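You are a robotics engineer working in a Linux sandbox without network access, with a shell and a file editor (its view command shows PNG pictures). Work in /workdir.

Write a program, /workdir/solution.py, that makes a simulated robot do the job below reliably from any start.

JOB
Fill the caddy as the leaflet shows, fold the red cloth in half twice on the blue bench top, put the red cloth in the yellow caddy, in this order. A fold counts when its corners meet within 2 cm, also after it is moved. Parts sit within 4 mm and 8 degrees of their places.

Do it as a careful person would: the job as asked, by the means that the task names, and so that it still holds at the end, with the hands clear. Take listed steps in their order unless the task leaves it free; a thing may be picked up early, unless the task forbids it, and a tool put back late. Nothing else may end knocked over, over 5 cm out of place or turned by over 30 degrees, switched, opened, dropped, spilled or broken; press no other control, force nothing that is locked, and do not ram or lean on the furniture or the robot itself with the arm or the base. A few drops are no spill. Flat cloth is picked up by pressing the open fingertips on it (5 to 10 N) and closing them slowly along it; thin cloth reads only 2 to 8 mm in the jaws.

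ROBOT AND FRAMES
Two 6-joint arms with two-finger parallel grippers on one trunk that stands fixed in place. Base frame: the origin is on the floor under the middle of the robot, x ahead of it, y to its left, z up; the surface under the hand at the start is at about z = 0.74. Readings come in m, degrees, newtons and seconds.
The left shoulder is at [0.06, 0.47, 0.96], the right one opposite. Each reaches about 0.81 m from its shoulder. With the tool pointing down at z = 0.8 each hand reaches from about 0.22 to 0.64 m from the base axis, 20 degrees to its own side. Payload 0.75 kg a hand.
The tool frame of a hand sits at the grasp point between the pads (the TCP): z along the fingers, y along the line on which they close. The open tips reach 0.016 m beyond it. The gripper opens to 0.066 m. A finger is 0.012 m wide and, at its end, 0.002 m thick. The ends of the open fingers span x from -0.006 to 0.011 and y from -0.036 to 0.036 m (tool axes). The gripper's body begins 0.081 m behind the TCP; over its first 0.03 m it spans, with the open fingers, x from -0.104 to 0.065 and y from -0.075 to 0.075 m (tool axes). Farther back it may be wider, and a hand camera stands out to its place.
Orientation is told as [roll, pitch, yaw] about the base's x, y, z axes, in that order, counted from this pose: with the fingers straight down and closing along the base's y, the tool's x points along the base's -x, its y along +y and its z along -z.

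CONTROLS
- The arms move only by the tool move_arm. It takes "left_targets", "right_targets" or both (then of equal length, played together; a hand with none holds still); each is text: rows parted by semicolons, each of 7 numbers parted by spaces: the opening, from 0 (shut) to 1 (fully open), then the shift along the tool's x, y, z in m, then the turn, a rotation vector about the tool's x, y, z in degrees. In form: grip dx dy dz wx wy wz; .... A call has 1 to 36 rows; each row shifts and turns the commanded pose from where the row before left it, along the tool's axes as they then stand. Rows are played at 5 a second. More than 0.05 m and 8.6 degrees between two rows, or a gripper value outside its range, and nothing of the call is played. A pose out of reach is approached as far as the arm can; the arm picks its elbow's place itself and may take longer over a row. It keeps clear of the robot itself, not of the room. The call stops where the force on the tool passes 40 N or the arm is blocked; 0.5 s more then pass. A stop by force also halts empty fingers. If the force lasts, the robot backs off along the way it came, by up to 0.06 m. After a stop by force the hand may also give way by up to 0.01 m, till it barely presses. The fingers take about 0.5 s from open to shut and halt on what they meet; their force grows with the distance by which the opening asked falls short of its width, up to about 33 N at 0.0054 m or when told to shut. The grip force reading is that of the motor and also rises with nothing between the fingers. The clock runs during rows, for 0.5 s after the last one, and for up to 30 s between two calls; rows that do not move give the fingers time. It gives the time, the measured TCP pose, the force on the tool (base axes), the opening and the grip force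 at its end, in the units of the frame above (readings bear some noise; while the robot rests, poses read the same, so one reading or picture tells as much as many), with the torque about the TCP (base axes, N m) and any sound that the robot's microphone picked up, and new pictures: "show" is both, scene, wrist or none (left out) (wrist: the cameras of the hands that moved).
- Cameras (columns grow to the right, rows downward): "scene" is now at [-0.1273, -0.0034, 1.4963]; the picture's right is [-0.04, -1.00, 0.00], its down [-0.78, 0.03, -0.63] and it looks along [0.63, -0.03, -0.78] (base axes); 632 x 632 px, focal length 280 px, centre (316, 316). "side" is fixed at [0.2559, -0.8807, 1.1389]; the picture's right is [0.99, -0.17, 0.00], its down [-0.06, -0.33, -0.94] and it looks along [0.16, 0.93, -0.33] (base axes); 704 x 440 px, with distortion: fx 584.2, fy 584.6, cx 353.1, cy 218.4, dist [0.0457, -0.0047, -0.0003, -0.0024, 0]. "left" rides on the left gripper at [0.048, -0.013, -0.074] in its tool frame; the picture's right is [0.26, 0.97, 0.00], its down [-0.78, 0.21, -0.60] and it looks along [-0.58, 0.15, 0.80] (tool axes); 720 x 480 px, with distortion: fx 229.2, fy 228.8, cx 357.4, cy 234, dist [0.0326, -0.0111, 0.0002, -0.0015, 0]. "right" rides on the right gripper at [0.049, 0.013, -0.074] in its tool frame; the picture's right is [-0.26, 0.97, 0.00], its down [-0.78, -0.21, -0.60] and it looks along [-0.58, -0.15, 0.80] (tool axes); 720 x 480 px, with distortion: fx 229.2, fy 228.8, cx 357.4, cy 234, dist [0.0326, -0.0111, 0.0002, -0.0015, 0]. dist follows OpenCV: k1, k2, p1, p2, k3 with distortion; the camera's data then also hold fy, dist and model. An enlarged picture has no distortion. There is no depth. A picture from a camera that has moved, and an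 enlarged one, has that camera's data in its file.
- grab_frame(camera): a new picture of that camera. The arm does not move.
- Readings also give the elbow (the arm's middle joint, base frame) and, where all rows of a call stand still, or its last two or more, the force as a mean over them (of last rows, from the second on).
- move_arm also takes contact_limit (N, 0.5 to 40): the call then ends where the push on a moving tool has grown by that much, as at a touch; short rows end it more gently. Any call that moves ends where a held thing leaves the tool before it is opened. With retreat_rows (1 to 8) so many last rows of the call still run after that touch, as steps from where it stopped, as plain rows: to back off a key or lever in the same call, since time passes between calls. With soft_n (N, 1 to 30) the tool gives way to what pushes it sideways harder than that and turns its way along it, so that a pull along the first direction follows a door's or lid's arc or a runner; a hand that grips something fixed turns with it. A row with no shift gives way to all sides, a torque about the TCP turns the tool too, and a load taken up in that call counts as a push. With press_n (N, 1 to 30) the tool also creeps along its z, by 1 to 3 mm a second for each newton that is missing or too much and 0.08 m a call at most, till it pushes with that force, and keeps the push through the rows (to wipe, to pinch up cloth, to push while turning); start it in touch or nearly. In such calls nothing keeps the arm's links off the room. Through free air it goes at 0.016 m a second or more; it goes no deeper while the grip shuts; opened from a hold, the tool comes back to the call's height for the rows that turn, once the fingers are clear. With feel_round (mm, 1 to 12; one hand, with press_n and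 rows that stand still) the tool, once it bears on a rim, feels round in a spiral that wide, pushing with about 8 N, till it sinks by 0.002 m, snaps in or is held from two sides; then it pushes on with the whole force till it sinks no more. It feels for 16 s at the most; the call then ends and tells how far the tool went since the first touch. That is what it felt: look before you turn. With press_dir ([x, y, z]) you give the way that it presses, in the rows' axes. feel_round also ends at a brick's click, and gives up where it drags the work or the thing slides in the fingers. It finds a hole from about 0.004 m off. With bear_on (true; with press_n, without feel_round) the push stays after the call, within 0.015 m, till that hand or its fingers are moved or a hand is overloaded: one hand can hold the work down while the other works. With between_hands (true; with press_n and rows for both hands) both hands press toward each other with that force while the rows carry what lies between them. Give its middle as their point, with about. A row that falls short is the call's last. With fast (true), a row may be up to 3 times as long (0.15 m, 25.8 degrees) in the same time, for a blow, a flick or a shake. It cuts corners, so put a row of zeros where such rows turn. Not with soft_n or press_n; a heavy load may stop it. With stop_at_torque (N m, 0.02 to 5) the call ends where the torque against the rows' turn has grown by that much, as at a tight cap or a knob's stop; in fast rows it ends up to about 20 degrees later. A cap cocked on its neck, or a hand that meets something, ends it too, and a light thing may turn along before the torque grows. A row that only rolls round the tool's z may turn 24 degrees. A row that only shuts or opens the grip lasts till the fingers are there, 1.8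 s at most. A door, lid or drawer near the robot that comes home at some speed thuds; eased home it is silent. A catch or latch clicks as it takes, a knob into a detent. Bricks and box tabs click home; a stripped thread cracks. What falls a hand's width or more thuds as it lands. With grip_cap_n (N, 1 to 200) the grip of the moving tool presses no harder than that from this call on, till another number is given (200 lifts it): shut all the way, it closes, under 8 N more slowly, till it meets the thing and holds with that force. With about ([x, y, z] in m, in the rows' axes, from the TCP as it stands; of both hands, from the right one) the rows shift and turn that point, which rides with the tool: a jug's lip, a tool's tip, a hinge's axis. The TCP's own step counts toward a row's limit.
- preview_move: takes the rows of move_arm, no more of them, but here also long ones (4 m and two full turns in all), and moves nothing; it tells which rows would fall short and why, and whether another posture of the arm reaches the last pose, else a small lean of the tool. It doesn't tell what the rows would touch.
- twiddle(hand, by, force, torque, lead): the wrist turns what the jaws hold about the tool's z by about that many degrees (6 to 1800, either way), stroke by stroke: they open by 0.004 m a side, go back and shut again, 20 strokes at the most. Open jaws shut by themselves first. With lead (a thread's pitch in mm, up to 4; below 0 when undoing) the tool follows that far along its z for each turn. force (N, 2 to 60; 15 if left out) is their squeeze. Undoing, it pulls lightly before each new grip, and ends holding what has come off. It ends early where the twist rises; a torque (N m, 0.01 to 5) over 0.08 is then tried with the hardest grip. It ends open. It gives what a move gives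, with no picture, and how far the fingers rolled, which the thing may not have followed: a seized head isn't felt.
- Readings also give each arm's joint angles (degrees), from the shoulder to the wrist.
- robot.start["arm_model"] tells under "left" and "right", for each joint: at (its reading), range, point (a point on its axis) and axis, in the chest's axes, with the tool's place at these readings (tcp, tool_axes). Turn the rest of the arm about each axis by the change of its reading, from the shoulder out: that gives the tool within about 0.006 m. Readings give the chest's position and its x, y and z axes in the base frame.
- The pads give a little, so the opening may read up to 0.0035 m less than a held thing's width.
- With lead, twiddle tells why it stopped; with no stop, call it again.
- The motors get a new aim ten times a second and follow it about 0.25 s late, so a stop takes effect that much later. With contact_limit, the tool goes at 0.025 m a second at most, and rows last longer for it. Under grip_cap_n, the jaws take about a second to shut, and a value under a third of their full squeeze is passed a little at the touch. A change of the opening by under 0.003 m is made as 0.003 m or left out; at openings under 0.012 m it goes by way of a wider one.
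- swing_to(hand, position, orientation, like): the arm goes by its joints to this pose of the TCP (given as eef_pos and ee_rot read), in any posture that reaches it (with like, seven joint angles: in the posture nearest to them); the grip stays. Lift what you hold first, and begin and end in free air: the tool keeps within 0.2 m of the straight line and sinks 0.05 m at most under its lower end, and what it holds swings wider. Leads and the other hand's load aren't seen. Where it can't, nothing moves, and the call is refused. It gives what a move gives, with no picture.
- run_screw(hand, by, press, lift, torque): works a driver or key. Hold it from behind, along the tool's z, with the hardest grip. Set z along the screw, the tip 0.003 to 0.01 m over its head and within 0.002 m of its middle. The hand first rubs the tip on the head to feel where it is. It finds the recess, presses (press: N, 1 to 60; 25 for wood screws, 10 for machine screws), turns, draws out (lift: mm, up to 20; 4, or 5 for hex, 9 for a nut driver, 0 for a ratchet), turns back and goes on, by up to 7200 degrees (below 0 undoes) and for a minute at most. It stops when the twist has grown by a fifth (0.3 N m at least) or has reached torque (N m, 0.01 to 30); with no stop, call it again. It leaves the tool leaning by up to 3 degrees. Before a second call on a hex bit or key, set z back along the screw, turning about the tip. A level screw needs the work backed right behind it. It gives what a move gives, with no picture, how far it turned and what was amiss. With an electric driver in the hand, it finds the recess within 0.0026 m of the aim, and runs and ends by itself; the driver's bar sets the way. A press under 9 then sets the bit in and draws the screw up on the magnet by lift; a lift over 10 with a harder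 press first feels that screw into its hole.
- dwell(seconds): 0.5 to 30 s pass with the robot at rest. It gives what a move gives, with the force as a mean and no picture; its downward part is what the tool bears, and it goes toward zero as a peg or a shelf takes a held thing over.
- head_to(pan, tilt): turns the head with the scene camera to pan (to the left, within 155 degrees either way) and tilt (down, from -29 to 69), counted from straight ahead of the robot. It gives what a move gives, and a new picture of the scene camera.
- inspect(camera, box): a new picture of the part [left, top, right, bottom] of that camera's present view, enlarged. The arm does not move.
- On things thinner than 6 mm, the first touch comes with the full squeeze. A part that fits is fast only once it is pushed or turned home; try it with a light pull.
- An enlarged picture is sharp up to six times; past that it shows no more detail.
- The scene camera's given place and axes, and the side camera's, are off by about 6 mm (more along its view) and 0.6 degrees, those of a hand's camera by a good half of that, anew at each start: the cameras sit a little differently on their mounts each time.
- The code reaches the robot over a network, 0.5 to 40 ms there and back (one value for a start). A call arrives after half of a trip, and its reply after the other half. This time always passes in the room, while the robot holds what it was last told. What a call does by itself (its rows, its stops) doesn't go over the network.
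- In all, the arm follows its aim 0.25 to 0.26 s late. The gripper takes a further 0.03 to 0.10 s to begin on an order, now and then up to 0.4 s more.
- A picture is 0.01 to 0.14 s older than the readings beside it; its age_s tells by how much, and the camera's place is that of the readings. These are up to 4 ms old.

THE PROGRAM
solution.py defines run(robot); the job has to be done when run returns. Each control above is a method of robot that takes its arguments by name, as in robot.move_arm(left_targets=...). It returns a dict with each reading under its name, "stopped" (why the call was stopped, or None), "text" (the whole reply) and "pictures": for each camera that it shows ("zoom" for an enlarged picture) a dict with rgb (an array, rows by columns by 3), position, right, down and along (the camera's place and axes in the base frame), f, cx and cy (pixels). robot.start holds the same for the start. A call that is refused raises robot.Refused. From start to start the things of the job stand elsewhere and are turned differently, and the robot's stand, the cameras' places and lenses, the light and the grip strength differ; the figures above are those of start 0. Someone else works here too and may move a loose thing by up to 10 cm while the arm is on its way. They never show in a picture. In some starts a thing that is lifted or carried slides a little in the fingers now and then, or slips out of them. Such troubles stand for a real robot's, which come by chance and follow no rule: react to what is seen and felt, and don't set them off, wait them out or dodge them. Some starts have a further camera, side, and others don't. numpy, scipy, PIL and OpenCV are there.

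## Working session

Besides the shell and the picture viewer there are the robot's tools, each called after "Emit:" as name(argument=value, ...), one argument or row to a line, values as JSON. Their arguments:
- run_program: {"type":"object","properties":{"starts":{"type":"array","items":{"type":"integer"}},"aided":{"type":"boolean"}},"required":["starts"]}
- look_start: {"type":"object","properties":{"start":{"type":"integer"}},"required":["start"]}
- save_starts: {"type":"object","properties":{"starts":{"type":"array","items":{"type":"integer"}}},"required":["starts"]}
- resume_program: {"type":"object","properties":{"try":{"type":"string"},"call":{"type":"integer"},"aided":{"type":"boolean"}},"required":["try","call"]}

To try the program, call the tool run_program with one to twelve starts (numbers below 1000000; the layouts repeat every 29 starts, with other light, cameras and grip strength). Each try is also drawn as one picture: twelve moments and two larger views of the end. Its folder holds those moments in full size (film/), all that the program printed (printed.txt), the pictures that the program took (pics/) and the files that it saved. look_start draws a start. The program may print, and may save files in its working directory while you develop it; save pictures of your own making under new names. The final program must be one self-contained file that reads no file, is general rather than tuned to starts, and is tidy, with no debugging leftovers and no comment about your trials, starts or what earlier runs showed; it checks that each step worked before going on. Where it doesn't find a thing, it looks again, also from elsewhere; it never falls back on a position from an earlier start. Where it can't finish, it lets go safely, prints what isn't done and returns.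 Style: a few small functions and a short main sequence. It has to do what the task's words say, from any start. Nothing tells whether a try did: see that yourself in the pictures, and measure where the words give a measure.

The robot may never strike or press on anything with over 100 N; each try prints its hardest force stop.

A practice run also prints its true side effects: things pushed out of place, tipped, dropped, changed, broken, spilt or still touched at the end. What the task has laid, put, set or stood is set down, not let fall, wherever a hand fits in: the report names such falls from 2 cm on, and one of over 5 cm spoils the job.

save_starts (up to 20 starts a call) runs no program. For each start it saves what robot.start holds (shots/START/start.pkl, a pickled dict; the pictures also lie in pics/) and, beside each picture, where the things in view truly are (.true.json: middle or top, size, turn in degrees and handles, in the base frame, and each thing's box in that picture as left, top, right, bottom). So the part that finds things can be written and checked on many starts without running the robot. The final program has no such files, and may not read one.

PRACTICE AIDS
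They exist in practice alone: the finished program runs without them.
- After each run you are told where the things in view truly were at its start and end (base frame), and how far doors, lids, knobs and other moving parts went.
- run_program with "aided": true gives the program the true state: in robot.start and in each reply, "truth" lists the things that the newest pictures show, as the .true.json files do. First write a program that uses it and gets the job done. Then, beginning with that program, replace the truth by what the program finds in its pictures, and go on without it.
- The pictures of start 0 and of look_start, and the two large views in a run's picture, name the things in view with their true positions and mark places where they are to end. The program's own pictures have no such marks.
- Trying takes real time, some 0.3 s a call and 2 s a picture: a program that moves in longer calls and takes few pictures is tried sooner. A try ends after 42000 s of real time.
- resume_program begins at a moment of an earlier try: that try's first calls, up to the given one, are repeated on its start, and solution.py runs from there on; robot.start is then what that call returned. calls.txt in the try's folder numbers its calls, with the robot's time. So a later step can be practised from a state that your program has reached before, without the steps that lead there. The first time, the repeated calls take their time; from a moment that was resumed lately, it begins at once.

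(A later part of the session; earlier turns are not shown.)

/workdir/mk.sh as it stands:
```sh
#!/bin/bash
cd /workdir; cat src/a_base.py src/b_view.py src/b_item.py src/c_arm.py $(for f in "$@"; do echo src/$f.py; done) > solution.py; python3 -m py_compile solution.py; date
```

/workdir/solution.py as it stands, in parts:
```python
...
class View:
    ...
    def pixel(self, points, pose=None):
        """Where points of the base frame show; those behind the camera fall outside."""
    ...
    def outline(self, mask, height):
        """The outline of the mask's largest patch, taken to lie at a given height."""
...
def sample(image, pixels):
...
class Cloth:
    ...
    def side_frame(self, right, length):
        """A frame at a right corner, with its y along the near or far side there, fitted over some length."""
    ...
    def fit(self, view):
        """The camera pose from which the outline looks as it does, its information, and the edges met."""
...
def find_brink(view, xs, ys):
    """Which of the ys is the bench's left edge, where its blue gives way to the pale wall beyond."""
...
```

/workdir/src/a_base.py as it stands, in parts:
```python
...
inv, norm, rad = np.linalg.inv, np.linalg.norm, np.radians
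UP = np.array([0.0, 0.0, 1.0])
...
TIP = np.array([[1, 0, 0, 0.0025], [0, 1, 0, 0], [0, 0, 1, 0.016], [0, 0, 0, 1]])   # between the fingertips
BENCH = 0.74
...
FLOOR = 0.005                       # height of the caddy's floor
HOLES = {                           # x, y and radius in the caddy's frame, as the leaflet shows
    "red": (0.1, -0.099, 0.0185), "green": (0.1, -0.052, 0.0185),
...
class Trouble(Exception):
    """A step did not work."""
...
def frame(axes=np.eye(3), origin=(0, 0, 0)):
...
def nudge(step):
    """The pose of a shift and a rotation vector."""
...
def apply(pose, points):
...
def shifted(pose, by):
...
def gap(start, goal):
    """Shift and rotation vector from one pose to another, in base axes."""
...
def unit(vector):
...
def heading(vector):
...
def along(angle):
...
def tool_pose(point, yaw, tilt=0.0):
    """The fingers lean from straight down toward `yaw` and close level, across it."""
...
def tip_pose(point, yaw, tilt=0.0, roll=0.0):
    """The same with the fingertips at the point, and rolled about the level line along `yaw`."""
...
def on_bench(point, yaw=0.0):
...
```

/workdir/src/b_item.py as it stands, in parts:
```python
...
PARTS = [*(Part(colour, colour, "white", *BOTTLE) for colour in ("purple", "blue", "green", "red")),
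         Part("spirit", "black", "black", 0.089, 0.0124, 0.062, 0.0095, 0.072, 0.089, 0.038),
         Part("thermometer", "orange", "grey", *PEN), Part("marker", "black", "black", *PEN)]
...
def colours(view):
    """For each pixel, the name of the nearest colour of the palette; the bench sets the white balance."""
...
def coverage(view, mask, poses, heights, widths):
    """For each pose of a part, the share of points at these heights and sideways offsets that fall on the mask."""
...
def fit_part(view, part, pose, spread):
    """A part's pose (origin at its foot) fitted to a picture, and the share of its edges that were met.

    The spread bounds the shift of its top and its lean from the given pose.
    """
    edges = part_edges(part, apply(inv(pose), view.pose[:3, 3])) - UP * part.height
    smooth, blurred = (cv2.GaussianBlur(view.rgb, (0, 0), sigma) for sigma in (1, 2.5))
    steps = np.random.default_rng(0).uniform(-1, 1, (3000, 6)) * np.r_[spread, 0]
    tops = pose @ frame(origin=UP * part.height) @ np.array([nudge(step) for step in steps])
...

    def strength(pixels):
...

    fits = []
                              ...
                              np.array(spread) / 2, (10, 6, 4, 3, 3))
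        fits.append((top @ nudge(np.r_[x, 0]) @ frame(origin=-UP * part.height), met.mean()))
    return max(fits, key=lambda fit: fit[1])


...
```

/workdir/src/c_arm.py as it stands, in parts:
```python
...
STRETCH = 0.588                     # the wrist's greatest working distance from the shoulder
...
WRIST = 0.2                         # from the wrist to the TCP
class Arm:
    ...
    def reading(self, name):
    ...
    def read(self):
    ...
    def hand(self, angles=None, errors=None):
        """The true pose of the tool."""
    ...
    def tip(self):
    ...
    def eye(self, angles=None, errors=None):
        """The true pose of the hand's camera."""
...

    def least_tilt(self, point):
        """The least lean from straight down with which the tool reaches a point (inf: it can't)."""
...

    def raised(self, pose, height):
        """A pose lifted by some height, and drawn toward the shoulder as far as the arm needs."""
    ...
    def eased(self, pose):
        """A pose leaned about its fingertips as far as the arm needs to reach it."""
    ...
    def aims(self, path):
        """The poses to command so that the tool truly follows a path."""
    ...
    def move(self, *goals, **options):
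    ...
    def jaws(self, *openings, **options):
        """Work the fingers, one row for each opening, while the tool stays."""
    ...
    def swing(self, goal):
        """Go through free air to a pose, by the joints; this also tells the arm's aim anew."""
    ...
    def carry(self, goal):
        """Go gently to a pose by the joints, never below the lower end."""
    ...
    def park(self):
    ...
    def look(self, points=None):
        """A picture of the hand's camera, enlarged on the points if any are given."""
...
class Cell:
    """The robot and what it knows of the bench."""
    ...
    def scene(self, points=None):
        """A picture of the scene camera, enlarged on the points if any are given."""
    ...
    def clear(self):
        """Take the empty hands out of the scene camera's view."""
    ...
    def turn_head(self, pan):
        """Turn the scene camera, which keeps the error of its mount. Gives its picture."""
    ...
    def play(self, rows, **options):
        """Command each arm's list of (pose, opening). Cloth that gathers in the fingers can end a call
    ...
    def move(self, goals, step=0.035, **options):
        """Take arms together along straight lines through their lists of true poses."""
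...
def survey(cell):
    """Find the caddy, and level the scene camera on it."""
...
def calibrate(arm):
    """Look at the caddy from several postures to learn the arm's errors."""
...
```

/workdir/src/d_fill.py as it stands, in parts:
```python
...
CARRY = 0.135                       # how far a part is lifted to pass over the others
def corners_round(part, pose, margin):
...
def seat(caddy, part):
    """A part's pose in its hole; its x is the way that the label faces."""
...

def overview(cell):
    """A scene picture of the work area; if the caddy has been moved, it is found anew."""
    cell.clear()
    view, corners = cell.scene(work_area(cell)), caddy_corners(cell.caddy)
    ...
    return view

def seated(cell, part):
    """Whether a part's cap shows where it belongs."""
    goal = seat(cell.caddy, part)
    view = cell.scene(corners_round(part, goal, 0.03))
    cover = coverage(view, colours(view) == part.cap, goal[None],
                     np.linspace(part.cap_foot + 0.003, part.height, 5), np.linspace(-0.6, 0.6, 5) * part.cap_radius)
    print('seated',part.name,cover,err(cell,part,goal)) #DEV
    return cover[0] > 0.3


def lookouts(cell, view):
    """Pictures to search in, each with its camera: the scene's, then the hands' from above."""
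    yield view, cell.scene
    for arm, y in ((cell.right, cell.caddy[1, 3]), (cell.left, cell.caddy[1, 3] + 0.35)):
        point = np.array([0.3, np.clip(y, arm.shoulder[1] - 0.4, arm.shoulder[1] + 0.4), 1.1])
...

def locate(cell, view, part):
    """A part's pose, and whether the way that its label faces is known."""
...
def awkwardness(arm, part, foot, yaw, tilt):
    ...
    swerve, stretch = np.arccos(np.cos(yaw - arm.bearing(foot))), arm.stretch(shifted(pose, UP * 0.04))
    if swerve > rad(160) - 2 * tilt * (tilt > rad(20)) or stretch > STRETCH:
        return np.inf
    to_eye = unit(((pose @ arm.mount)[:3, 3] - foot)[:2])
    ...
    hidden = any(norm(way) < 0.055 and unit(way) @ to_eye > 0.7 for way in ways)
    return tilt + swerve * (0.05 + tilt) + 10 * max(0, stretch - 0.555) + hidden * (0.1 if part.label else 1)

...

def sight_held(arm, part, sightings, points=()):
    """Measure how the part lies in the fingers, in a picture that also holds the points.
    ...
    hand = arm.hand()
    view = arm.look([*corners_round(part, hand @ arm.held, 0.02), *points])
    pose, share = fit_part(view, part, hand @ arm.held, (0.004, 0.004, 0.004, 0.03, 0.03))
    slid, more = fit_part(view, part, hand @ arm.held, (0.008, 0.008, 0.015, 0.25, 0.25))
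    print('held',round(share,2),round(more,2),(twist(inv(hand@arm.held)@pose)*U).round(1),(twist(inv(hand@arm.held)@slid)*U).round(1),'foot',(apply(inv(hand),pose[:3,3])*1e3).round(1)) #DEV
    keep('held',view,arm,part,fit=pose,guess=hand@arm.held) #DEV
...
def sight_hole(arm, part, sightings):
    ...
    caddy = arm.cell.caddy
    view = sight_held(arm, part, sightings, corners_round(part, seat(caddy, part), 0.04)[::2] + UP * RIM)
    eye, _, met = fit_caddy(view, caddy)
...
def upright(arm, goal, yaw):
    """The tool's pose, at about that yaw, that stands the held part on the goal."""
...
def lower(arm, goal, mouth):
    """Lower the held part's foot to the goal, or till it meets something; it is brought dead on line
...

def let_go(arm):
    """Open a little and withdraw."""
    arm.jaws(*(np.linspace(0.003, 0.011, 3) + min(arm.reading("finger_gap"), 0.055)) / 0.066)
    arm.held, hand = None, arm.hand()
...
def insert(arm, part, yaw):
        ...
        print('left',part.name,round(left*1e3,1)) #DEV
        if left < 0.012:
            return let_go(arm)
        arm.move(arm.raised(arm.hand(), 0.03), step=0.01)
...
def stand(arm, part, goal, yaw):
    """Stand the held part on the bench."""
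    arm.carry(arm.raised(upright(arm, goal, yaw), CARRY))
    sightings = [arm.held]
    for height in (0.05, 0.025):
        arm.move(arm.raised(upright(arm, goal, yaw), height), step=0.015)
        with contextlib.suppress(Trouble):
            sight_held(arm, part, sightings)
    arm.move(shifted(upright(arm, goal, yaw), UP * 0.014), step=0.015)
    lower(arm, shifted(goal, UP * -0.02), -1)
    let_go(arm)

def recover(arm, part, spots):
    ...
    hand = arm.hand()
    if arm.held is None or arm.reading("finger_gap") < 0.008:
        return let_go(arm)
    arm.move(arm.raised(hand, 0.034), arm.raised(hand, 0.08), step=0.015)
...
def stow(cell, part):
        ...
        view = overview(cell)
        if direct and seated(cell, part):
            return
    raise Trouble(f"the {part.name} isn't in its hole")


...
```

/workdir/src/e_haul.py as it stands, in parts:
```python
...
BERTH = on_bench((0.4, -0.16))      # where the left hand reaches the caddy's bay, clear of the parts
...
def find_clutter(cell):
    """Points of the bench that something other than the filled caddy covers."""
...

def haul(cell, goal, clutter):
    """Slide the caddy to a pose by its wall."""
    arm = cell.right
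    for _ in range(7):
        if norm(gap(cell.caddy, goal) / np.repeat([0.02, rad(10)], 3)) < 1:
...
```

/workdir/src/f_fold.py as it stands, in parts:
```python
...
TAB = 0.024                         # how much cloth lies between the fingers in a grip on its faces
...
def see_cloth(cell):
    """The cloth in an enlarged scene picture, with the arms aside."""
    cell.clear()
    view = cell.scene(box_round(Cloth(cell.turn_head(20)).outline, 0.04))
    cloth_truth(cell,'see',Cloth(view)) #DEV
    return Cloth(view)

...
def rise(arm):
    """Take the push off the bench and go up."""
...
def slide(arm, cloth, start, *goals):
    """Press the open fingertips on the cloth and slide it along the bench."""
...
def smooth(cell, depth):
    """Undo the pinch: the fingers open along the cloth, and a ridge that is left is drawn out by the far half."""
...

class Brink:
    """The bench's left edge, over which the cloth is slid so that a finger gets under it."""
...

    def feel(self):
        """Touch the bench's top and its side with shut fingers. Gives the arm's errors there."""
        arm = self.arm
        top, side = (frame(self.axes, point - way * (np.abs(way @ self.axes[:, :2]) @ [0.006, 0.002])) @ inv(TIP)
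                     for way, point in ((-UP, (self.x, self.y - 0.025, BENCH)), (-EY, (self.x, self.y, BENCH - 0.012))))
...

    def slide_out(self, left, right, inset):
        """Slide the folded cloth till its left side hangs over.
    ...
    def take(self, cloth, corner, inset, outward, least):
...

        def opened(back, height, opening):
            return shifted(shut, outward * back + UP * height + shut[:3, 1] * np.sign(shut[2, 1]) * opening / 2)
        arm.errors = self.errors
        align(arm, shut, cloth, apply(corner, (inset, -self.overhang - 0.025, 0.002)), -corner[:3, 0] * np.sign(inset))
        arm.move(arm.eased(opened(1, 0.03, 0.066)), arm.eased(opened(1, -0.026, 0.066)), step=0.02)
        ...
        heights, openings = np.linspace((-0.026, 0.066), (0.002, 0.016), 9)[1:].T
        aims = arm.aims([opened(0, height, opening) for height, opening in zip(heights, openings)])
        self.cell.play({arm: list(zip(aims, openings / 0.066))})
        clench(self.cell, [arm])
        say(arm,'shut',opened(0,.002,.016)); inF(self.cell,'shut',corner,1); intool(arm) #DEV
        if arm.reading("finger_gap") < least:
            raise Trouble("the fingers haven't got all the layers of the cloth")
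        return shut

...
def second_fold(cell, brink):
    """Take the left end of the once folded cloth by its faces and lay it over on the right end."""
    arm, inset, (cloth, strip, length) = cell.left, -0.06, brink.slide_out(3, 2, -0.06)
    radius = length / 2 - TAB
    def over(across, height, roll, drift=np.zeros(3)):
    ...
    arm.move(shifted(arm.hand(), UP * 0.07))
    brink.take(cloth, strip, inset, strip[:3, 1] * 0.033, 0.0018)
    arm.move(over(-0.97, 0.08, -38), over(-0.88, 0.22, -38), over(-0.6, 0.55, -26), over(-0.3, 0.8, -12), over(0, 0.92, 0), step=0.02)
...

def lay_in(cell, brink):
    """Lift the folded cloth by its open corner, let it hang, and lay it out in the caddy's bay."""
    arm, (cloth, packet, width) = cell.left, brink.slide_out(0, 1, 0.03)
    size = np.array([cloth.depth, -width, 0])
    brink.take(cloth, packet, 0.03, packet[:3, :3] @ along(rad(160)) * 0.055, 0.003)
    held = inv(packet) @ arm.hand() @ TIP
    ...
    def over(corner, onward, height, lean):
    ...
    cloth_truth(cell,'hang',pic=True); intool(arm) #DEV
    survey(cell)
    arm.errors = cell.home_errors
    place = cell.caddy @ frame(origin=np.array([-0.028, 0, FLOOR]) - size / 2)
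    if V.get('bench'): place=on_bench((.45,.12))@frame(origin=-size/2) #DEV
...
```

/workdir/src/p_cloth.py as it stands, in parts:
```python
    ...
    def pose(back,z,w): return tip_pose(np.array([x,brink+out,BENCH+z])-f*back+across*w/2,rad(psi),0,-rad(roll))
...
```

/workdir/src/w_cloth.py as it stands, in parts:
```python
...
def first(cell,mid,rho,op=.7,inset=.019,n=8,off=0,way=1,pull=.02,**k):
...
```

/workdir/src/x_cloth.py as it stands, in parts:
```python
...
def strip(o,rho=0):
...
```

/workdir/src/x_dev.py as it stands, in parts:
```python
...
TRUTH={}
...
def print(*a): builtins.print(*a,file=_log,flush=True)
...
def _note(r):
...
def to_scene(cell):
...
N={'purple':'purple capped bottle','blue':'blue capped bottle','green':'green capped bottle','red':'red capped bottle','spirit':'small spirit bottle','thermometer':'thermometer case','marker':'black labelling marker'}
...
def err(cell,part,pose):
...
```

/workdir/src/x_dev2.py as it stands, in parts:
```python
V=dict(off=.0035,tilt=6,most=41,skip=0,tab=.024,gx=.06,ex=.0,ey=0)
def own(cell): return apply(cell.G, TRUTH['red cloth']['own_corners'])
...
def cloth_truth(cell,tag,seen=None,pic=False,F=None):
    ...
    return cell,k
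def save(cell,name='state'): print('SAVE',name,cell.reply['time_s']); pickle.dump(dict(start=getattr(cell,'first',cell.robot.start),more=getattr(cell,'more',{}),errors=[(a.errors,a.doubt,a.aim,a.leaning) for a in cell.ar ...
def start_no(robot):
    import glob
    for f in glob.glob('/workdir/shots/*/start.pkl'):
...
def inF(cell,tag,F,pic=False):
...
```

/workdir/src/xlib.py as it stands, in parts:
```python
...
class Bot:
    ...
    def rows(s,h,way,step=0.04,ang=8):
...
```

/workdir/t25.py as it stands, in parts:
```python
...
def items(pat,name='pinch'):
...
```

```bash
cd /workdir && grep -h "^seated" runs/01[7-9]_*/log.txt runs/020_*/log.txt 2>/dev/null | sed 's/array//; s/  */ /g' | awk '{gsub(/[][]/,"",$3); if ($3+0<0.6) print}' | cut -c1-100; grep -h "^seated" runs/01[7-9]_*/log.txt runs/020_*/log.txt | wc -l; ls runs | grep -E "^0(1[5-9]|20)" | tr '\n' ' '; grep -l "^seated" runs/*/printed.txt | tr '\n' ' '; cat k1.py | head -30; cat lay.py | head -30
```

```text
seated green 0. (([ 9.4, -84.9, 5.5]), -156, 0)
seated green 0. (([ 45.1, 120.8, 0.5]), -132, 0)
seated green 0. (([ -9.6, -84.8, 5.5]), -130, 0)
seated red 0. (([ 34.7, -97.3, 5.5]), 99, 0)
seated red 0. (([ 52.5, 118.5, 0.5]), 113, 0)
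seated spirit 0.417 (([-0.4, 0. , 0.5]), 7, 0)
seated spirit 0.441 (([-1.4, 1.1, 0.5]), 11, 0)
seated spirit 0. (([-39. , -69.6, 4.5]), -35, 0)
seated spirit 0.439 (([-0.4, 0. , 0.5]), 7, 0)
seated spirit 0. (([-36. , -68.7, 4.5]), -17, 0)
seated purple 0. (([230.5, -82. , 5.5]), 3, 0)
seated purple 0. (([ 211.3, -101.8, 5.5]), 86, 0)
seated purple 0. (([ 94.7, 280.6, 5.5]), 43, 0)
seated blue 0.231 (([-1.5, 0.7, 0.5]), -3, 0)
seated blue 0. (([ 248. , -132.1, 5.5]), 59, 0)
seated blue 0. (([130.4, 251.2, 5.5]), 57, 0)
seated blue 0. (([130.4, 252.2, 5.5]), -62, 0)
seated blue 0.232 (([-1.5, 0.7, 0.5]), -1, 0)
seated blue 0. (([131.4, 251.2, 5.5]), 125, 0)
seated red 0. (([124.6, 0.2, 5.5]), 59, 0)
seated spirit 0. (([84.5, 59.3, 4.5]), -71, 0)
seated spirit 0.505 (([-0.8, 0.6, 0.5]), -4, 0)
seated spirit 0. (([70.3, 5.7, 4.5]), -1, 0)
seated thermometer 0.582 (([ 1.5, -0.3, 0.5]), -1, 0)
seated marker 0. (([ 70.6, -170.9, 4.5]), -98, 1)
118
015_start1 015_start21 015_start4 016_start1 016_start21 016_start4 016_start8 017_start4 017_start40 017_start41 017_start42 017_start43 017_start44 017_start45 017_start46 017_start47 017_start8 018_start4 018_start41 018_start44 018_start45 018_start47 018_start8 019_start4 019_start41 019_start42 019_start44 019_start45 019_start8 020_start42 020_start44 020_start48 020_start49 020_start50 020_start51 import pickle,types,os
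os.chdir('/tmp')
exec(''.join(open(f'/workdir/src/{n}.py').read() for n in 'a_base b_view b_item c_arm d_fill e_haul'.split()))
np.set_printoptions(precision=3,suppress=True,linewidth=170)
cell=Cell(types.SimpleNamespace(start=pickle.load(open('/workdir/shots/23/start.pkl','rb'))))
L,R=cell.arms
def post(a,P):
    try: return np.degrees(a.posture(P)).round().astype(int).tolist(),round(a.stretch(P),2)
    except Trouble as t: return str(t)[:22],round(a.stretch(P),2)
import json,glob,numpy as np,cv2
def things(k):
    T={}
    for f in glob.glob(f'shots/{k}/pics/*.true.json'):
        j=json.load(open(f))
        for t in (j if isinstance(j,list) else j.get('things',j)): T[t['name']+('T' if 'top' in t else '')]=t
    return T
if __name__=='__main__':
  ims=[]
  for k in range(29):
    T=things(k); S=300; im=np.full((int(.75*S),int(1.3*S),3),255,np.uint8)
    px=lambda p:(int((0.55-p[1])*S),int((0.85-p[0])*S))
    def rect(c,sz,yaw,col,fill=-1):
        a=np.radians(yaw); R=np.array([[np.cos(a),-np.sin(a)],[np.sin(a),np.cos(a)]]); P=[px(np.array(c[:2])+R@(np.array(s)*sz[:2])/2) for s in ((1,1),(1,-1),(-1,-1),(-1,1))]
        cv2.fillPoly(im,[np.array(P)],col)
    b=T['blue bench topT']; rect(b['top'],np.array(b['size']),b['yaw'],(240,220,200))
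    c=T['yellow caddy']; rect(c['centre'],np.array(c['size']),c['yaw'],(0,100,140)); d=T['yellow caddyT']; rect(d['top'],np.array(d['size']),d['yaw'],(60,220,240))
    for n in ('pen stand','leaflet'):
        if n in T: rect(T[n]['centre'],np.array(T[n]['size']),T[n]['yaw'],(120,120,120))
    cv2.fillPoly(im,[np.array([px(p) for p in T['red cloth']['own_corners']])],(120,120,240))
    for y in (.47,-.47): cv2.circle(im,px((.06,y)),int(.588*S),(0,160,0),1)
    cv2.putText(im,str(k),(3,18),0,.6,(0,0,0),2); ims.append(im)
    print(k,c['centre'][:2],c['yaw'],end=' | ')
  ims+=[ims[0]*0]
  cv2.imwrite('v/a.png',np.vstack([np.hstack(ims[i:i+5]) for i in range(0,30,5)]))
```

```bash
cd /workdir && cp -r src src_old/ctx9 && python3 - <<'E'
import re
def sub(f,a,b,n=1):
    s=open(f).read(); assert s.count(a)>=1,(f,a); open(f,'w').write(s.replace(a,b,n))
# --- parts
sub('src/b_item.py','''        fits.append((top @ nudge(np.r_[x, 0]) @ frame(origin=-UP * part.height), met.mean()))
    return max(fits, key=lambda fit: fit[1])''','''        top = top @ nudge(np.r_[x, 0])
        shown = np.isfinite(sample(smooth[..., 0], view.pixel(apply(top, edges)))).mean()
        fits.append((top @ frame(origin=-UP * part.height), met.mean() / max(shown, 0.6)))
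    return max(fits, key=lambda fit: fit[1])''')
sub('src/b_item.py','and the share of its edges that were met.','and the share of its edges there that were met.')
sub('src/c_arm.py','''    def least_tilt(self, point):''','''    def bend(self, pose):
        """The sine of the angle by which the tool points below the forearm; near 0 the wrist would spin."""
        wrist = pose[:3, 3] - WRIST * pose[:3, 2] - self.shoulder
        slope = np.arcsin(wrist[2] / norm(wrist)) - np.arccos(min(norm(wrist) / 0.6, 1))
        return unit(wrist[:2]) @ pose[:2, 2] * np.sin(slope) - pose[2, 2] * np.cos(slope)

    def least_tilt(self, point):''')
f='src/d_fill.py'
sub(f,'''    cell.clear()
    view, corners =''','''    cell.clear()
    if abs(cell.reply["head pan, tilt"][0]) > 5:
        cell.turn_head(0)
    view, corners =''')
s=open(f).read(); a=s.index('def seated'); b=s.index('def lookouts'); c=s.index('def locate')
s=s[:a]+s[b:c]+'''def seated(cell, part):
    """Whether a part's cap shows where it belongs, to one of the cameras."""
    goal = seat(cell.caddy, part)
    for _, camera in lookouts(cell, None):
        view = camera(corners_round(part, goal, 0.03))
        cover = coverage(view, colours(view) == part.cap, goal[None],
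                         np.linspace(part.cap_foot + 0.003, part.height, 5), np.linspace(-0.6, 0.6, 5) * part.cap_radius)
        print('seated',part.name,cover,err(cell,part,goal)) #DEV
        if cover[0] > 0.18:
            return True
    return False


'''+s[c:]
open(f,'w').write(s)
sub(f,'''    if swerve > rad(160) - 2 * tilt * (tilt > rad(20)) or stretch > STRETCH:
        return np.inf''','''    bend = arm.bend(pose @ frame(origin=(0, 0, -0.055)))
    if swerve > rad(160) - 2 * tilt * (tilt > rad(20)) or stretch > STRETCH or bend < 0.12:
        return np.inf''')
sub(f,'''    return tilt + swerve * (0.05 + tilt) + 10 * max(0, stretch - 0.555) + hidden * (0.1 if part.label else 1)''',
'''    strain = 10 * max(0, stretch - 0.555) + max(0, 0.3 - bend)
    return tilt + swerve * (0.05 + tilt) + strain + hidden * (0.1 if part.label else 1)''')
sub(f,'def sight_held(arm, part, sightings, points=()):','def sight_held(arm, part, camera, sightings, points=()):')
sub(f,'view = arm.look([*corners_round(part, hand @ arm.held, 0.02), *points])','view = camera([*corners_round(part, hand @ arm.held, 0.02), *points])')
sub(f,"(0.008, 0.008, 0.015, 0.25, 0.25))\n    print('held',","(0.008, 0.008, 0.02, 0.25, 0.25))\n    print('held','scene'*(camera!=arm.look),TRUTH.get(N[part.name],{}).get('tilt'),")
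sub(f,'sight_held(arm, part, sightings, corners_round','sight_held(arm, part, arm.look, sightings, corners_round')
sub(f,'''def let_go(arm):
    """Open a little and withdraw."""
    arm.jaws(*(np.linspace(0.003, 0.011, 3) + min(arm.reading("finger_gap"), 0.055)) / 0.066)''','''def let_go(arm, room):
    """Open by so much and withdraw."""
    arm.jaws(*np.minimum((np.r_[0.003, 0.007, room] + arm.reading("finger_gap")) / 0.066, 1))''')
sub(f,'''        if left < 0.012:
            return let_go(arm)''','''        if left < 0.012:
            return let_go(arm, 0.011)''')
sub(f,'''    """Stand the held part on the bench."""
    arm.carry(arm.raised(upright(arm, goal, yaw), CARRY))
    sightings = [arm.held]
    for height in (0.05, 0.025):
        arm.move(arm.raised(upright(arm, goal, yaw), height), step=0.015)
        with contextlib.suppress(Trouble):
            sight_held(arm, part, sightings)
    arm.move(shifted(upright(arm, goal, yaw), UP * 0.014), step=0.015)
    lower(arm, shifted(goal, UP * -0.02), -1)
    let_go(arm)''','''    """Stand the held part on the bench. The head sees its lean best, unless the arm hides it."""
    arm.carry(arm.raised(upright(arm, goal, yaw), CARRY))
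    for height, camera in ((0.06, arm.look), (0.04, arm.cell.scene), (0.025, arm.cell.scene)):
        arm.move(arm.raised(upright(arm, goal, yaw), height), step=0.015)
        with contextlib.suppress(Trouble):
            sight_held(arm, part, camera, [])
    arm.move(shifted(upright(arm, goal, yaw), UP * 0.014), step=0.015)
    lower(arm, shifted(goal, UP * -0.02), -1)
    if TRUTH: arm.cell.scene(corners_round(part,goal,.03)); print('stood',part.name,err(arm.cell,part,goal)) #DEV
    let_go(arm, 0.028)''')
sub(f,'''< 0.008:
        return let_go(arm)''','''< 0.008:
        return let_go(arm, 0.015)''')
sub(f,'''        if direct and seated(cell, part):
            return
''','''        if direct and seated(cell, part):
            return
        cell.clear()
''')
# --- haul
f='src/e_haul.py'
sub(f,'''def haul(cell, goal, clutter):
    """Slide the caddy to a pose by its wall."""
    arm = cell.right
''','''def haul(cell, goal):
    """Slide the caddy to a pose by its wall."""
    arm, clutter = cell.right, find_clutter(cell)
''')
# --- cloth
f='src/f_fold.py'
s=open(f).read(); a=s.index('class Brink:'); b=s.index('    def feel(self):'); c=s.index('    def slide_out('); d=s.index('        def opened(')
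s=s[:a]+'''# Where and how the left hand grips: its x on the bench's edge and its yaw and roll; how far the cloth hangs over; the
# left and right corner of its open side, and how far ahead of that side the grip is; from where the lower finger comes in;
# the least thickness of all the layers.
EdgeGrip = collections.namedtuple("EdgeGrip", "x yaw roll overhang corners inset outward least")
END_GRIP = EdgeGrip(0.39, 0, rad(-38), 0.034, (3, 2), -0.06, (0, 0.033, 0), 0.0018)
CORNER_GRIP = EdgeGrip(0.375, rad(45), rad(-45), 0.037, (0, 1), 0.03, (-0.052, 0.019, 0), 0.003)


class Brink:
    """The bench's left edge, over which the folded cloth is slid so that a finger gets under it."""

    def __init__(self, cell, grip):
        """Measure the cloth while it lies flat; find the edge, and feel for it with the hand turned as it will grip."""
        self.cell, self.arm, self.grip, cloth = cell, cell.left, grip, see_cloth(cell)
        self.axes = tip_pose(np.zeros(3), grip.yaw, 0, grip.roll)[:3, :3]
        left, right = map(cloth.corner, grip.corners)
        self.length = norm(left - right)
        self.offset = inv(self.anchor(cloth)) @ on_bench(left, heading(left - right) - np.pi / 2)
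        xs, start = np.arange(grip.x - 0.06, grip.x + 0.1, 0.004), cloth.outline[:, 1].max()
        ys = find_brink(cell.scene(), xs, np.arange(start - 0.06, 1.1, 0.001)) + np.arange(-0.03, 0.03, 0.001)
        self.y = find_brink(cell.scene([(xs[0], ys[0], BENCH), (xs[-1], ys[-1], BENCH)]), xs, ys)
        print('brink',round(self.y,4)) #DEV
        self.errors = self.feel()

    def anchor(self, cloth):
        """What hangs over droops, so the cloth's place is measured at its right corner."""
        return cloth.side_frame(self.grip.corners[1], self.length - 0.05)

'''+s[b:c].replace('self.x','x').replace('arm = self.arm\n','arm, x = self.arm, self.grip.x\n')+'''    def slide_out(self):
        """Slide the cloth till its left side hangs over. Gives the cloth and a frame at its left corner."""
        goal = on_bench((self.grip.x - self.grip.inset, self.y + self.grip.overhang))
        for _ in range(5):
            cloth = see_cloth(self.cell)
            corner = self.anchor(cloth) @ self.offset
            print('edge',(gap(goal,corner)*U).round(1)[[0,1,5]],round(self.length,3)); inF(self.cell,'edge',corner) #DEV
            if np.all(np.abs(gap(goal, corner)[[0, 1, 5]]) < (0.02, 0.004, rad(4))):
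                return cloth, corner
            touch = tip_pose((apply(inv(corner), cloth.middle)[0], -self.grip.overhang - 0.03, 0.003), -np.pi / 2)
            slide(self.arm, cloth, corner @ touch, goal @ touch)
        raise Trouble("the cloth doesn't slide to the bench's edge")

    def take(self, cloth, corner):
        """Grip all the overhanging layers from above and below; the lower finger rises as the jaws close."""
        arm, inset, outward = self.arm, self.grip.inset, corner[:3, :3] @ self.grip.outward
        shut = corner @ frame(self.axes, (inset, -TAB, 0)) @ inv(TIP)

'''+s[d:]
open(f,'w').write(s)
sub(f,'-self.overhang - 0.025','-self.grip.overhang - 0.025')
sub(f,'''        aims = arm.aims([opened(0, height, opening) for height, opening in zip(heights, openings)])
        self.cell.play({arm: list(zip(aims, openings / 0.066))})''','''        rows = list(zip(arm.aims([opened(0, *stage) for stage in zip(heights, openings)]), openings / 0.066))
        self.cell.play({arm: rows})''')
sub(f,'''< least:
            raise Trouble("the fingers haven't got all the layers of the cloth")
        return shut''','''< self.grip.least:
            self.cell.play({arm: rows[::-1]})
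            arm.move(arm.eased(opened(1, -0.026, 0.066)), arm.eased(opened(1, 0.03, 0.066)), step=0.02)
            raise Trouble("the fingers haven't got all the layers of the cloth")''')
sub(f,'arm, inset, (cloth, strip, length) = cell.left, -0.06, brink.slide_out(3, 2, -0.06)','arm, inset, length, (cloth, strip) = cell.left, brink.grip.inset, brink.length, brink.slide_out()')
sub(f,'brink.take(cloth, strip, inset, strip[:3, 1] * 0.033, 0.0018)','brink.take(cloth, strip)')
sub(f,'''def lay_in(cell, brink):
    """Lift the folded cloth by its open corner, let it hang, and lay it out in the caddy's bay."""
    arm, (cloth, packet, width) = cell.left, brink.slide_out(0, 1, 0.03)
    size = np.array([cloth.depth, -width, 0])
    brink.take(cloth, packet, 0.03, packet[:3, :3] @ along(rad(160)) * 0.055, 0.003)''','''def lay_in(cell, brink, errors):
    """Lift the folded cloth by its open corner, let it hang, and lay it out in the bay, where the arm has these errors."""
    arm, (cloth, packet) = cell.left, brink.slide_out()
    size = np.array([cloth.depth, -brink.length, 0])
    brink.take(cloth, packet)''')
sub(f,'''    survey(cell)
    arm.errors = cell.home_errors
    place = cell.caddy @ frame(origin=np.array([-0.028, 0, FLOOR]) - size / 2)''','''    overview(cell)
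    arm.errors = errors
    place = cell.caddy @ frame(origin=BAY + (0.004, 0.004, 0) - size / 2)''')
sub('src/a_base.py','HOLES = { ','BAY = np.array([-0.028, 0, FLOOR])  # the middle of the caddy\'s open bay\nHOLES = { ')
sub('src/x_dev2.py','ex=.0,ey=0','ex=.008,ey=.002')
E
cat > src/g_main.py <<'E'
# ---------------------------------------------------------------- the job

def withdraw(cell):
    """Let go safely: what a hand holds is lowered first."""
    for arm in cell.arms:
        with contextlib.suppress(Trouble, cell.robot.Refused):
            drop = (arm.tip() if arm.held is None else (arm.hand() @ arm.held)[:3, 3])[2] - BENCH - 0.01
            if arm.grip == 0 and arm.reading("finger_gap") > 0.001 and drop > 0.01:
                arm.move(arm.eased(shifted(arm.hand(), -UP * drop)), contact_limit=15)
        with contextlib.suppress(Trouble, cell.robot.Refused):
            arm.held = None
            arm.jaws(max(arm.grip, 0.7))
            if arm.tip()[2] < BENCH + 0.15:
                rise(arm)


def persist(cell, step, *arguments, till):
    """Take a step with the cloth, and anew after a mishap, till a look shows that it has worked."""
    for _ in range(3):
        try:
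            step(cell, *arguments)
        except Trouble as trouble:
            print(f"{trouble}; trying again")
            withdraw(cell)
        if till():
            return
    raise Trouble(f"the step '{step.__name__.replace('_', ' ')}' doesn't work")


def halved(cell, size, side):
    """Whether the cloth, which had that depth and width, is now half as long on one side."""
    cloth = see_cloth(cell)
    seen = np.array([cloth.depth, cloth.width])
    if np.abs(seen - size / (1 + np.eye(2)[side])).max() < 0.035:
        return True
    if np.abs(seen - size).max() < 0.045:
        return False
    raise Trouble("the cloth is out of shape")


def in_bay(cell):
    """Whether the cloth lies in the caddy's bay."""
    cloth = see_cloth(cell)
    cloth_truth(cell,'bay',F=cell.caddy@frame(origin=BAY)) #DEV
    return norm((apply(inv(cell.caddy), cloth.middle) - BAY)[:2]) < 0.04


def fold(cell):
    flat = see_cloth(cell)
    size = np.array([flat.depth, flat.width])
    persist(cell, first_fold, flat.depth, till=lambda: halved(cell, size, 0))
    cell.more=dict(size=size); save(cell,'fold1') #DEV
    persist(cell, second_fold, Brink(cell, END_GRIP), till=lambda: halved(cell, size / (2, 1), 1))


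def put_away(cell):
    """Slide the caddy within the left hand's reach, lay the cloth in it, and slide it back."""
    overview(cell)
    home = cell.caddy
    haul(cell, BERTH)
    try:
        cell.left.doubt[range(12, 15), range(12, 15)] += 0.008 ** 2
        calibrate(cell.left)
        errors = cell.left.errors
        persist(cell, turn_cloth, till=lambda: True)
        cell.more=dict(home=home,errors=errors); save(cell,'turned') #DEV
        persist(cell, lay_in, Brink(cell, CORNER_GRIP), errors, till=lambda: in_bay(cell))
        save(cell,'laid') #DEV
    finally:
        withdraw(cell)
        haul(cell, home)


def check(cell):
    missing = [part.name for part in PARTS if not seated(cell, part)] + ["cloth"] * (not in_bay(cell))
    if missing:
        raise Trouble(f"not seen in the caddy: {', '.join(missing)}")


def run(robot):
    cell = Cell(robot)
    todo = {"fill the caddy": fill, "fold the cloth": fold, "put the cloth in the caddy": put_away, "check it all": check}
    try:
        _note(robot.start) #DEV
        survey(cell)
        if TRUTH: cell.G=to_scene(cell) #DEV
        for arm in cell.arms:
            calibrate(arm)
            arm.park()
        for name, step in list(todo.items()):
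            step(cell)
            del todo[name]
            save(cell,step.__name__) #DEV
        print("The job is done.")
    except Exception as trouble:
        import traceback; print(traceback.format_exc()[-900:]) #DEV
        withdraw(cell)
        print(f"Stopped, because {trouble}. Not done: {', '.join(todo)}.")
E
python3 - <<'E'
s=open('/workdir/src/x_dev2.py').read()
s=s.replace("def save(cell,name='state'): print(","def save(cell,name='state'):\n    if not TRUTH: return\n    cell.clear(); cell.left.swing(tool_pose((0.27,0.62,1.085),rad(35))); print(")
open('/workdir/src/x_dev2.py','w').write(s)
E
./mk.sh d_fill e_haul f_fold x_dev x_dev2 g_main; python3 -m pyflakes solution.py 2>/dev/null | head; grep -n "layouts\|def layout" src/x_dev.py | head -3
```

```text
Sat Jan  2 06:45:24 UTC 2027
19:def layout():
```

```bash
cd /workdir && python3 - <<'E'
f='src/g_main.py'; s=open(f).read()
a=s.index('def persist'); b=s.index('def halved')
s=s[:a]+'''def persist(cell, step, *arguments, till=None):
    """Take a step with the cloth, and anew after a mishap; `till` looks whether it has worked."""
    for _ in range(3):
        try:
            step(cell, *arguments)
            if till is None:
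                return
        except Trouble as trouble:
            print(f"{trouble}; trying again")
            withdraw(cell)
        if till and till():
            return
    raise Trouble(f"the step '{step.__name__.replace('_', ' ')}' doesn't work")


'''+s[b:]
s=s.replace("persist(cell, turn_cloth, till=lambda: True)","persist(cell, turn_cloth)")
open(f,'w').write(s)
E
./mk.sh d_fill e_haul f_fold x_dev x_dev2 g_main
```

```text
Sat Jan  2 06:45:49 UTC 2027
```

Emit:
run_program(
  starts=[59,64,67],
  aided=true,
)

```text
start 59: the program ran to its end; ended at 313 s after 302 calls; force stops 0; side effects: none; picture: runs/088_start59/film.png
truly, at the start (base frame, m): red capped bottle middle [0.308, -0.314, 0.782], turned -110.0 degrees; green capped bottle middle [0.263, -0.097, 0.782], turned -115.0 degrees; blue capped bottle middle [0.271, -0.213, 0.782], turned -103.0 degrees; purple capped bottle middle [0.295, -0.425, 0.782], turned 11.0 degrees; small spirit bottle middle [0.258, -0.034, 0.785], turned 154.0 degrees; thermometer case middle [0.597, 0.004, 0.807], turned -104.0 degrees; black labelling marker middle [0.609, 0.05, 0.807], turned -104.0 degrees; red cloth middle [0.398, 0.266, 0.741], its own corners [[0.214, 0.437, 0.741], [0.277, 0.059, 0.742], [0.573, 0.1, 0.741], [0.509, 0.477, 0.741]], 100% lying open; blue bench top top [0.56, 0.105, 0.74], turned -90.0 degrees; yellow caddy top [0.537, -0.219, 0.745], turned -163.0 degrees; pen stand middle [0.603, 0.027, 0.755], turned -104.0 degrees; yellow caddy middle [0.51, -0.227, 0.757], turned -163.0 degrees
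truly, at the end (base frame, m): red capped bottle middle [0.385, -0.162, 0.787], turned -164.0 degrees; green capped bottle middle [0.399, -0.207, 0.787], turned -161.0 degrees; blue capped bottle middle [0.414, -0.252, 0.787], turned -160.0 degrees; purple capped bottle middle [0.427, -0.296, 0.787], turned -162.0 degrees; small spirit bottle middle [0.438, -0.333, 0.789], turned -158.0 degrees; thermometer case middle [0.358, -0.081, 0.748], turned -130.0 degrees; black labelling marker middle [0.609, 0.05, 0.807], turned -104.0 degrees; red cloth middle [0.398, 0.266, 0.741], its own corners [[0.214, 0.437, 0.741], [0.277, 0.059, 0.742], [0.573, 0.1, 0.741], [0.509, 0.477, 0.741]], 100% lying open; blue bench top top [0.56, 0.105, 0.74], turned -90.0 degrees; yellow caddy top [0.537, -0.219, 0.745], turned -163.0 degrees; blue cool pack middle [0.31, -0.905, 0.748], turned -6.0 degrees

start 64: the program ran to its end; ended at 506 s after 454 calls; force stops 0; side effects: none; picture: runs/088_start64/film.png
truly, at the start (base frame, m): red capped bottle middle [0.347, -0.332, 0.782], turned 48.0 degrees; green capped bottle middle [0.399, -0.254, 0.782], turned -22.0 degrees; blue capped bottle middle [0.354, -0.482, 0.782], turned -89.0 degrees; purple capped bottle middle [0.318, -0.593, 0.782], turned -29.0 degrees; small spirit bottle middle [0.311, -0.209, 0.785], turned -120.0 degrees; thermometer case middle [0.661, -0.174, 0.807], turned -106.0 degrees; black labelling marker middle [0.674, -0.128, 0.807], turned -106.0 degrees; red cloth middle [0.455, 0.02, 0.741], its own corners [[0.285, 0.205, 0.741], [0.318, -0.176, 0.742], [0.616, -0.159, 0.741], [0.583, 0.221, 0.741]], 100% lying open; blue bench top top [0.61, -0.095, 0.74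], turned -90.0 degrees; yellow caddy top [0.574, -0.518, 0.745], turned 119.0 degrees; pen stand middle [0.667, -0.151, 0.755], turned -106.0 degrees; yellow caddy middle [0.56, -0.494, 0.757], turned 119.0 degrees
truly, at the end (base frame, m): red capped bottle middle [0.598, -0.358, 0.787], turned 121.0 degrees; green capped bottle middle [0.557, -0.382, 0.787], turned 120.0 degrees; blue capped bottle middle [0.516, -0.404, 0.787], turned 120.0 degrees; purple capped bottle middle [0.475, -0.427, 0.787], turned 115.0 degrees; small spirit bottle middle [0.443, -0.446, 0.789], turned 120.0 degrees; thermometer case middle [0.425, -0.475, 0.807], turned -137.0 degrees; black labelling marker middle [0.673, -0.129, 0.807], turned -106.0 degrees; red cloth middle [0.455, 0.02, 0.741], its own corners [[0.285, 0.205, 0.741], [0.318, -0.176, 0.742], [0.616, -0.159, 0.741], [0.583, 0.221, 0.741]], 100% lying open; blue bench top top [0.61, -0.095, 0.74], turned -90.0 degrees; yellow caddy top [0.574, -0.518, 0.745], turned 119.0 degrees

start 67: the program ran to its end; ended at 710 s after 666 calls; force stops 0; side effects: none; picture: runs/088_start67/film.png
truly, at the start (base frame, m): red capped bottle middle [0.308, -0.341, 0.782], turned 22.0 degrees; green capped bottle middle [0.327, -0.115, 0.782], turned 60.0 degrees; blue capped bottle middle [0.295, -0.469, 0.782], turned -121.0 degrees; purple capped bottle middle [0.396, -0.117, 0.782], turned -16.0 degrees; small spirit bottle middle [0.231, -0.137, 0.785], turned 102.0 degrees; thermometer case middle [0.635, -0.163, 0.807], turned -106.0 degrees; black labelling marker middle [0.648, -0.117, 0.807], turned -106.0 degrees; red cloth middle [0.41, 0.104, 0.741], its own corners [[0.246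, 0.295, 0.741], [0.266, -0.088, 0.742], [0.565, -0.081, 0.741], [0.545, 0.301, 0.741]], 100% lying open; blue bench top top [0.56, 0.005, 0.74], turned -90.0 degrees; yellow caddy top [0.524, -0.359, 0.745], turned 179.0 degrees; yellow caddy middle [0.496, -0.358, 0.757], turned 179.0 degrees; pen stand middle [0.642, -0.14, 0.755], turned -106.0 degrees
truly, at the end (base frame, m): red capped bottle middle [0.399, -0.256, 0.787], turned 179.0 degrees; green capped bottle middle [0.397, -0.304, 0.787], turned 179.0 degrees; blue capped bottle middle [0.396, -0.35, 0.787], turned 179.0 degrees; purple capped bottle middle [0.396, -0.397, 0.787], turned -180.0 degrees; small spirit bottle middle [0.395, -0.436, 0.789], turned -39.0 degrees; thermometer case middle [0.411, -0.465, 0.807], turned -137.0 degrees; black labelling marker middle [0.377, -0.465, 0.808], turned -136.0 degrees; red cloth middle [0.38, 0.374, 0.746], its own corners [[0.442, 0.28, 0.747], [0.439, 0.286, 0.741], [0.439, 0.275, 0.742], [0.447, 0.285, 0.745]], 28% lying open; blue bench top top [0.56, 0.005, 0.74], turned -90.0 degrees; yellow caddy top [0.524, -0.359, 0.745], turned 179.0 degrees
```

```bash
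cd /workdir; for k in 59 64; do echo == $k; grep -vE "^  low|^cand|^over|^calib" runs/088_start$k/log.txt | tail -24 | sed 's/array//; s/  */ /g' | cut -c1-170; done
```

```text
== 59
stood thermometer (([-1.1, 2.3, -0.5]), 15, 3)
loc thermometer [ 0.316 -0.141 0.745] True (([-2.9, 2.6, 5.3]), -147, 0)
plan right [ 0.467 -0.363 0.745] [ 0. 50. 377.]
take thermometer right 0.95 [ 2. -3.3 -1.1 0.1 -0.6 -0. ]
shut r t 290.4 [ 0.319 -0.146 0.857] [ 1.7 -1.6 -1. -0.2 -0. 0.5] F [-1.2, -0.5, 2.9] gap 0.0 18.3
the fingers missed the thermometer; trying again
seated thermometer [0.] (([ 105.7, -274.1, 59.5]), -33, 89)
seated thermometer [0.] (([ 105.7, -274.1, 59.5]), -33, 89)
seated thermometer [0.] (([ 105.7, -274.1, 59.5]), -33, 89)
Traceback (most recent call last):
 File "solution.py", line 1775, in run
 step(cell)
 ~~~~^^^^^^
 File "solution.py", line 1122, in fill
 stow(cell, part)
 ~~~~^^^^^^^^^^^^
 File "solution.py", line 1102, in stow
 spots, (pose, known) = free_spots(cell, view), locate(cell, view, part)
 ~~~~~~^^^^^^^^^^^^^^^^^^
 File "solution.py", line 905, in locate
 raise Trouble(f"the {part.name} is lying")
<run_path>.Trouble: the thermometer is lying

Stopped, because the thermometer is lying. Not done: fill the caddy, fold the cloth, put the cloth in the caddy, check it all.
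== 64
loc marker [ 0.699 -0.129 0.739] True (([15.5, -1.8, -5.3]), -164, 0)
plan right [ 0.42 -0.26 0.74] [ 46. 30. 425.]
take marker right 0.28 [ 2. 11.1 -7. -0.1 0.2 0. ]
the marker is no longer there; trying again
loc marker [ 0.698 -0.129 0.74 ] True (([14.9, -1.7, -4.6]), -164, 0)
plan right [ 0.42 -0.26 0.74] [ 46. 30. 425.]
take marker right 0.27 [ 9.4 15.5 -3.7 0.3 -0.4 -0. ]
the marker is no longer there; trying again
loc marker [ 0.699 -0.129 0.739] True (([16. , -1.9, -5.2]), -164, 0)
plan right [ 0.44 -0.3 0.74] [ 46. 30. 352.]
take marker right 0.27 [ 5.5 15.1 -7.8 1. -1.2 -0. ]
the marker is no longer there; trying again
Traceback (most recent call last):
 File "solution.py", line 1775, in run
 step(cell)
 ~~~~^^^^^^
 File "solution.py", line 1122, in fill
 stow(cell, part)
 ~~~~^^^^^^^^^^^^
 File "solution.py", line 1117, in stow
 raise Trouble(f"the {part.name} isn't in its hole")
<run_path>.Trouble: the marker isn't in its hole

Stopped, because the marker isn't in its hole. Not done: fill the caddy, fold the cloth, put the cloth in the caddy, check it all.
```

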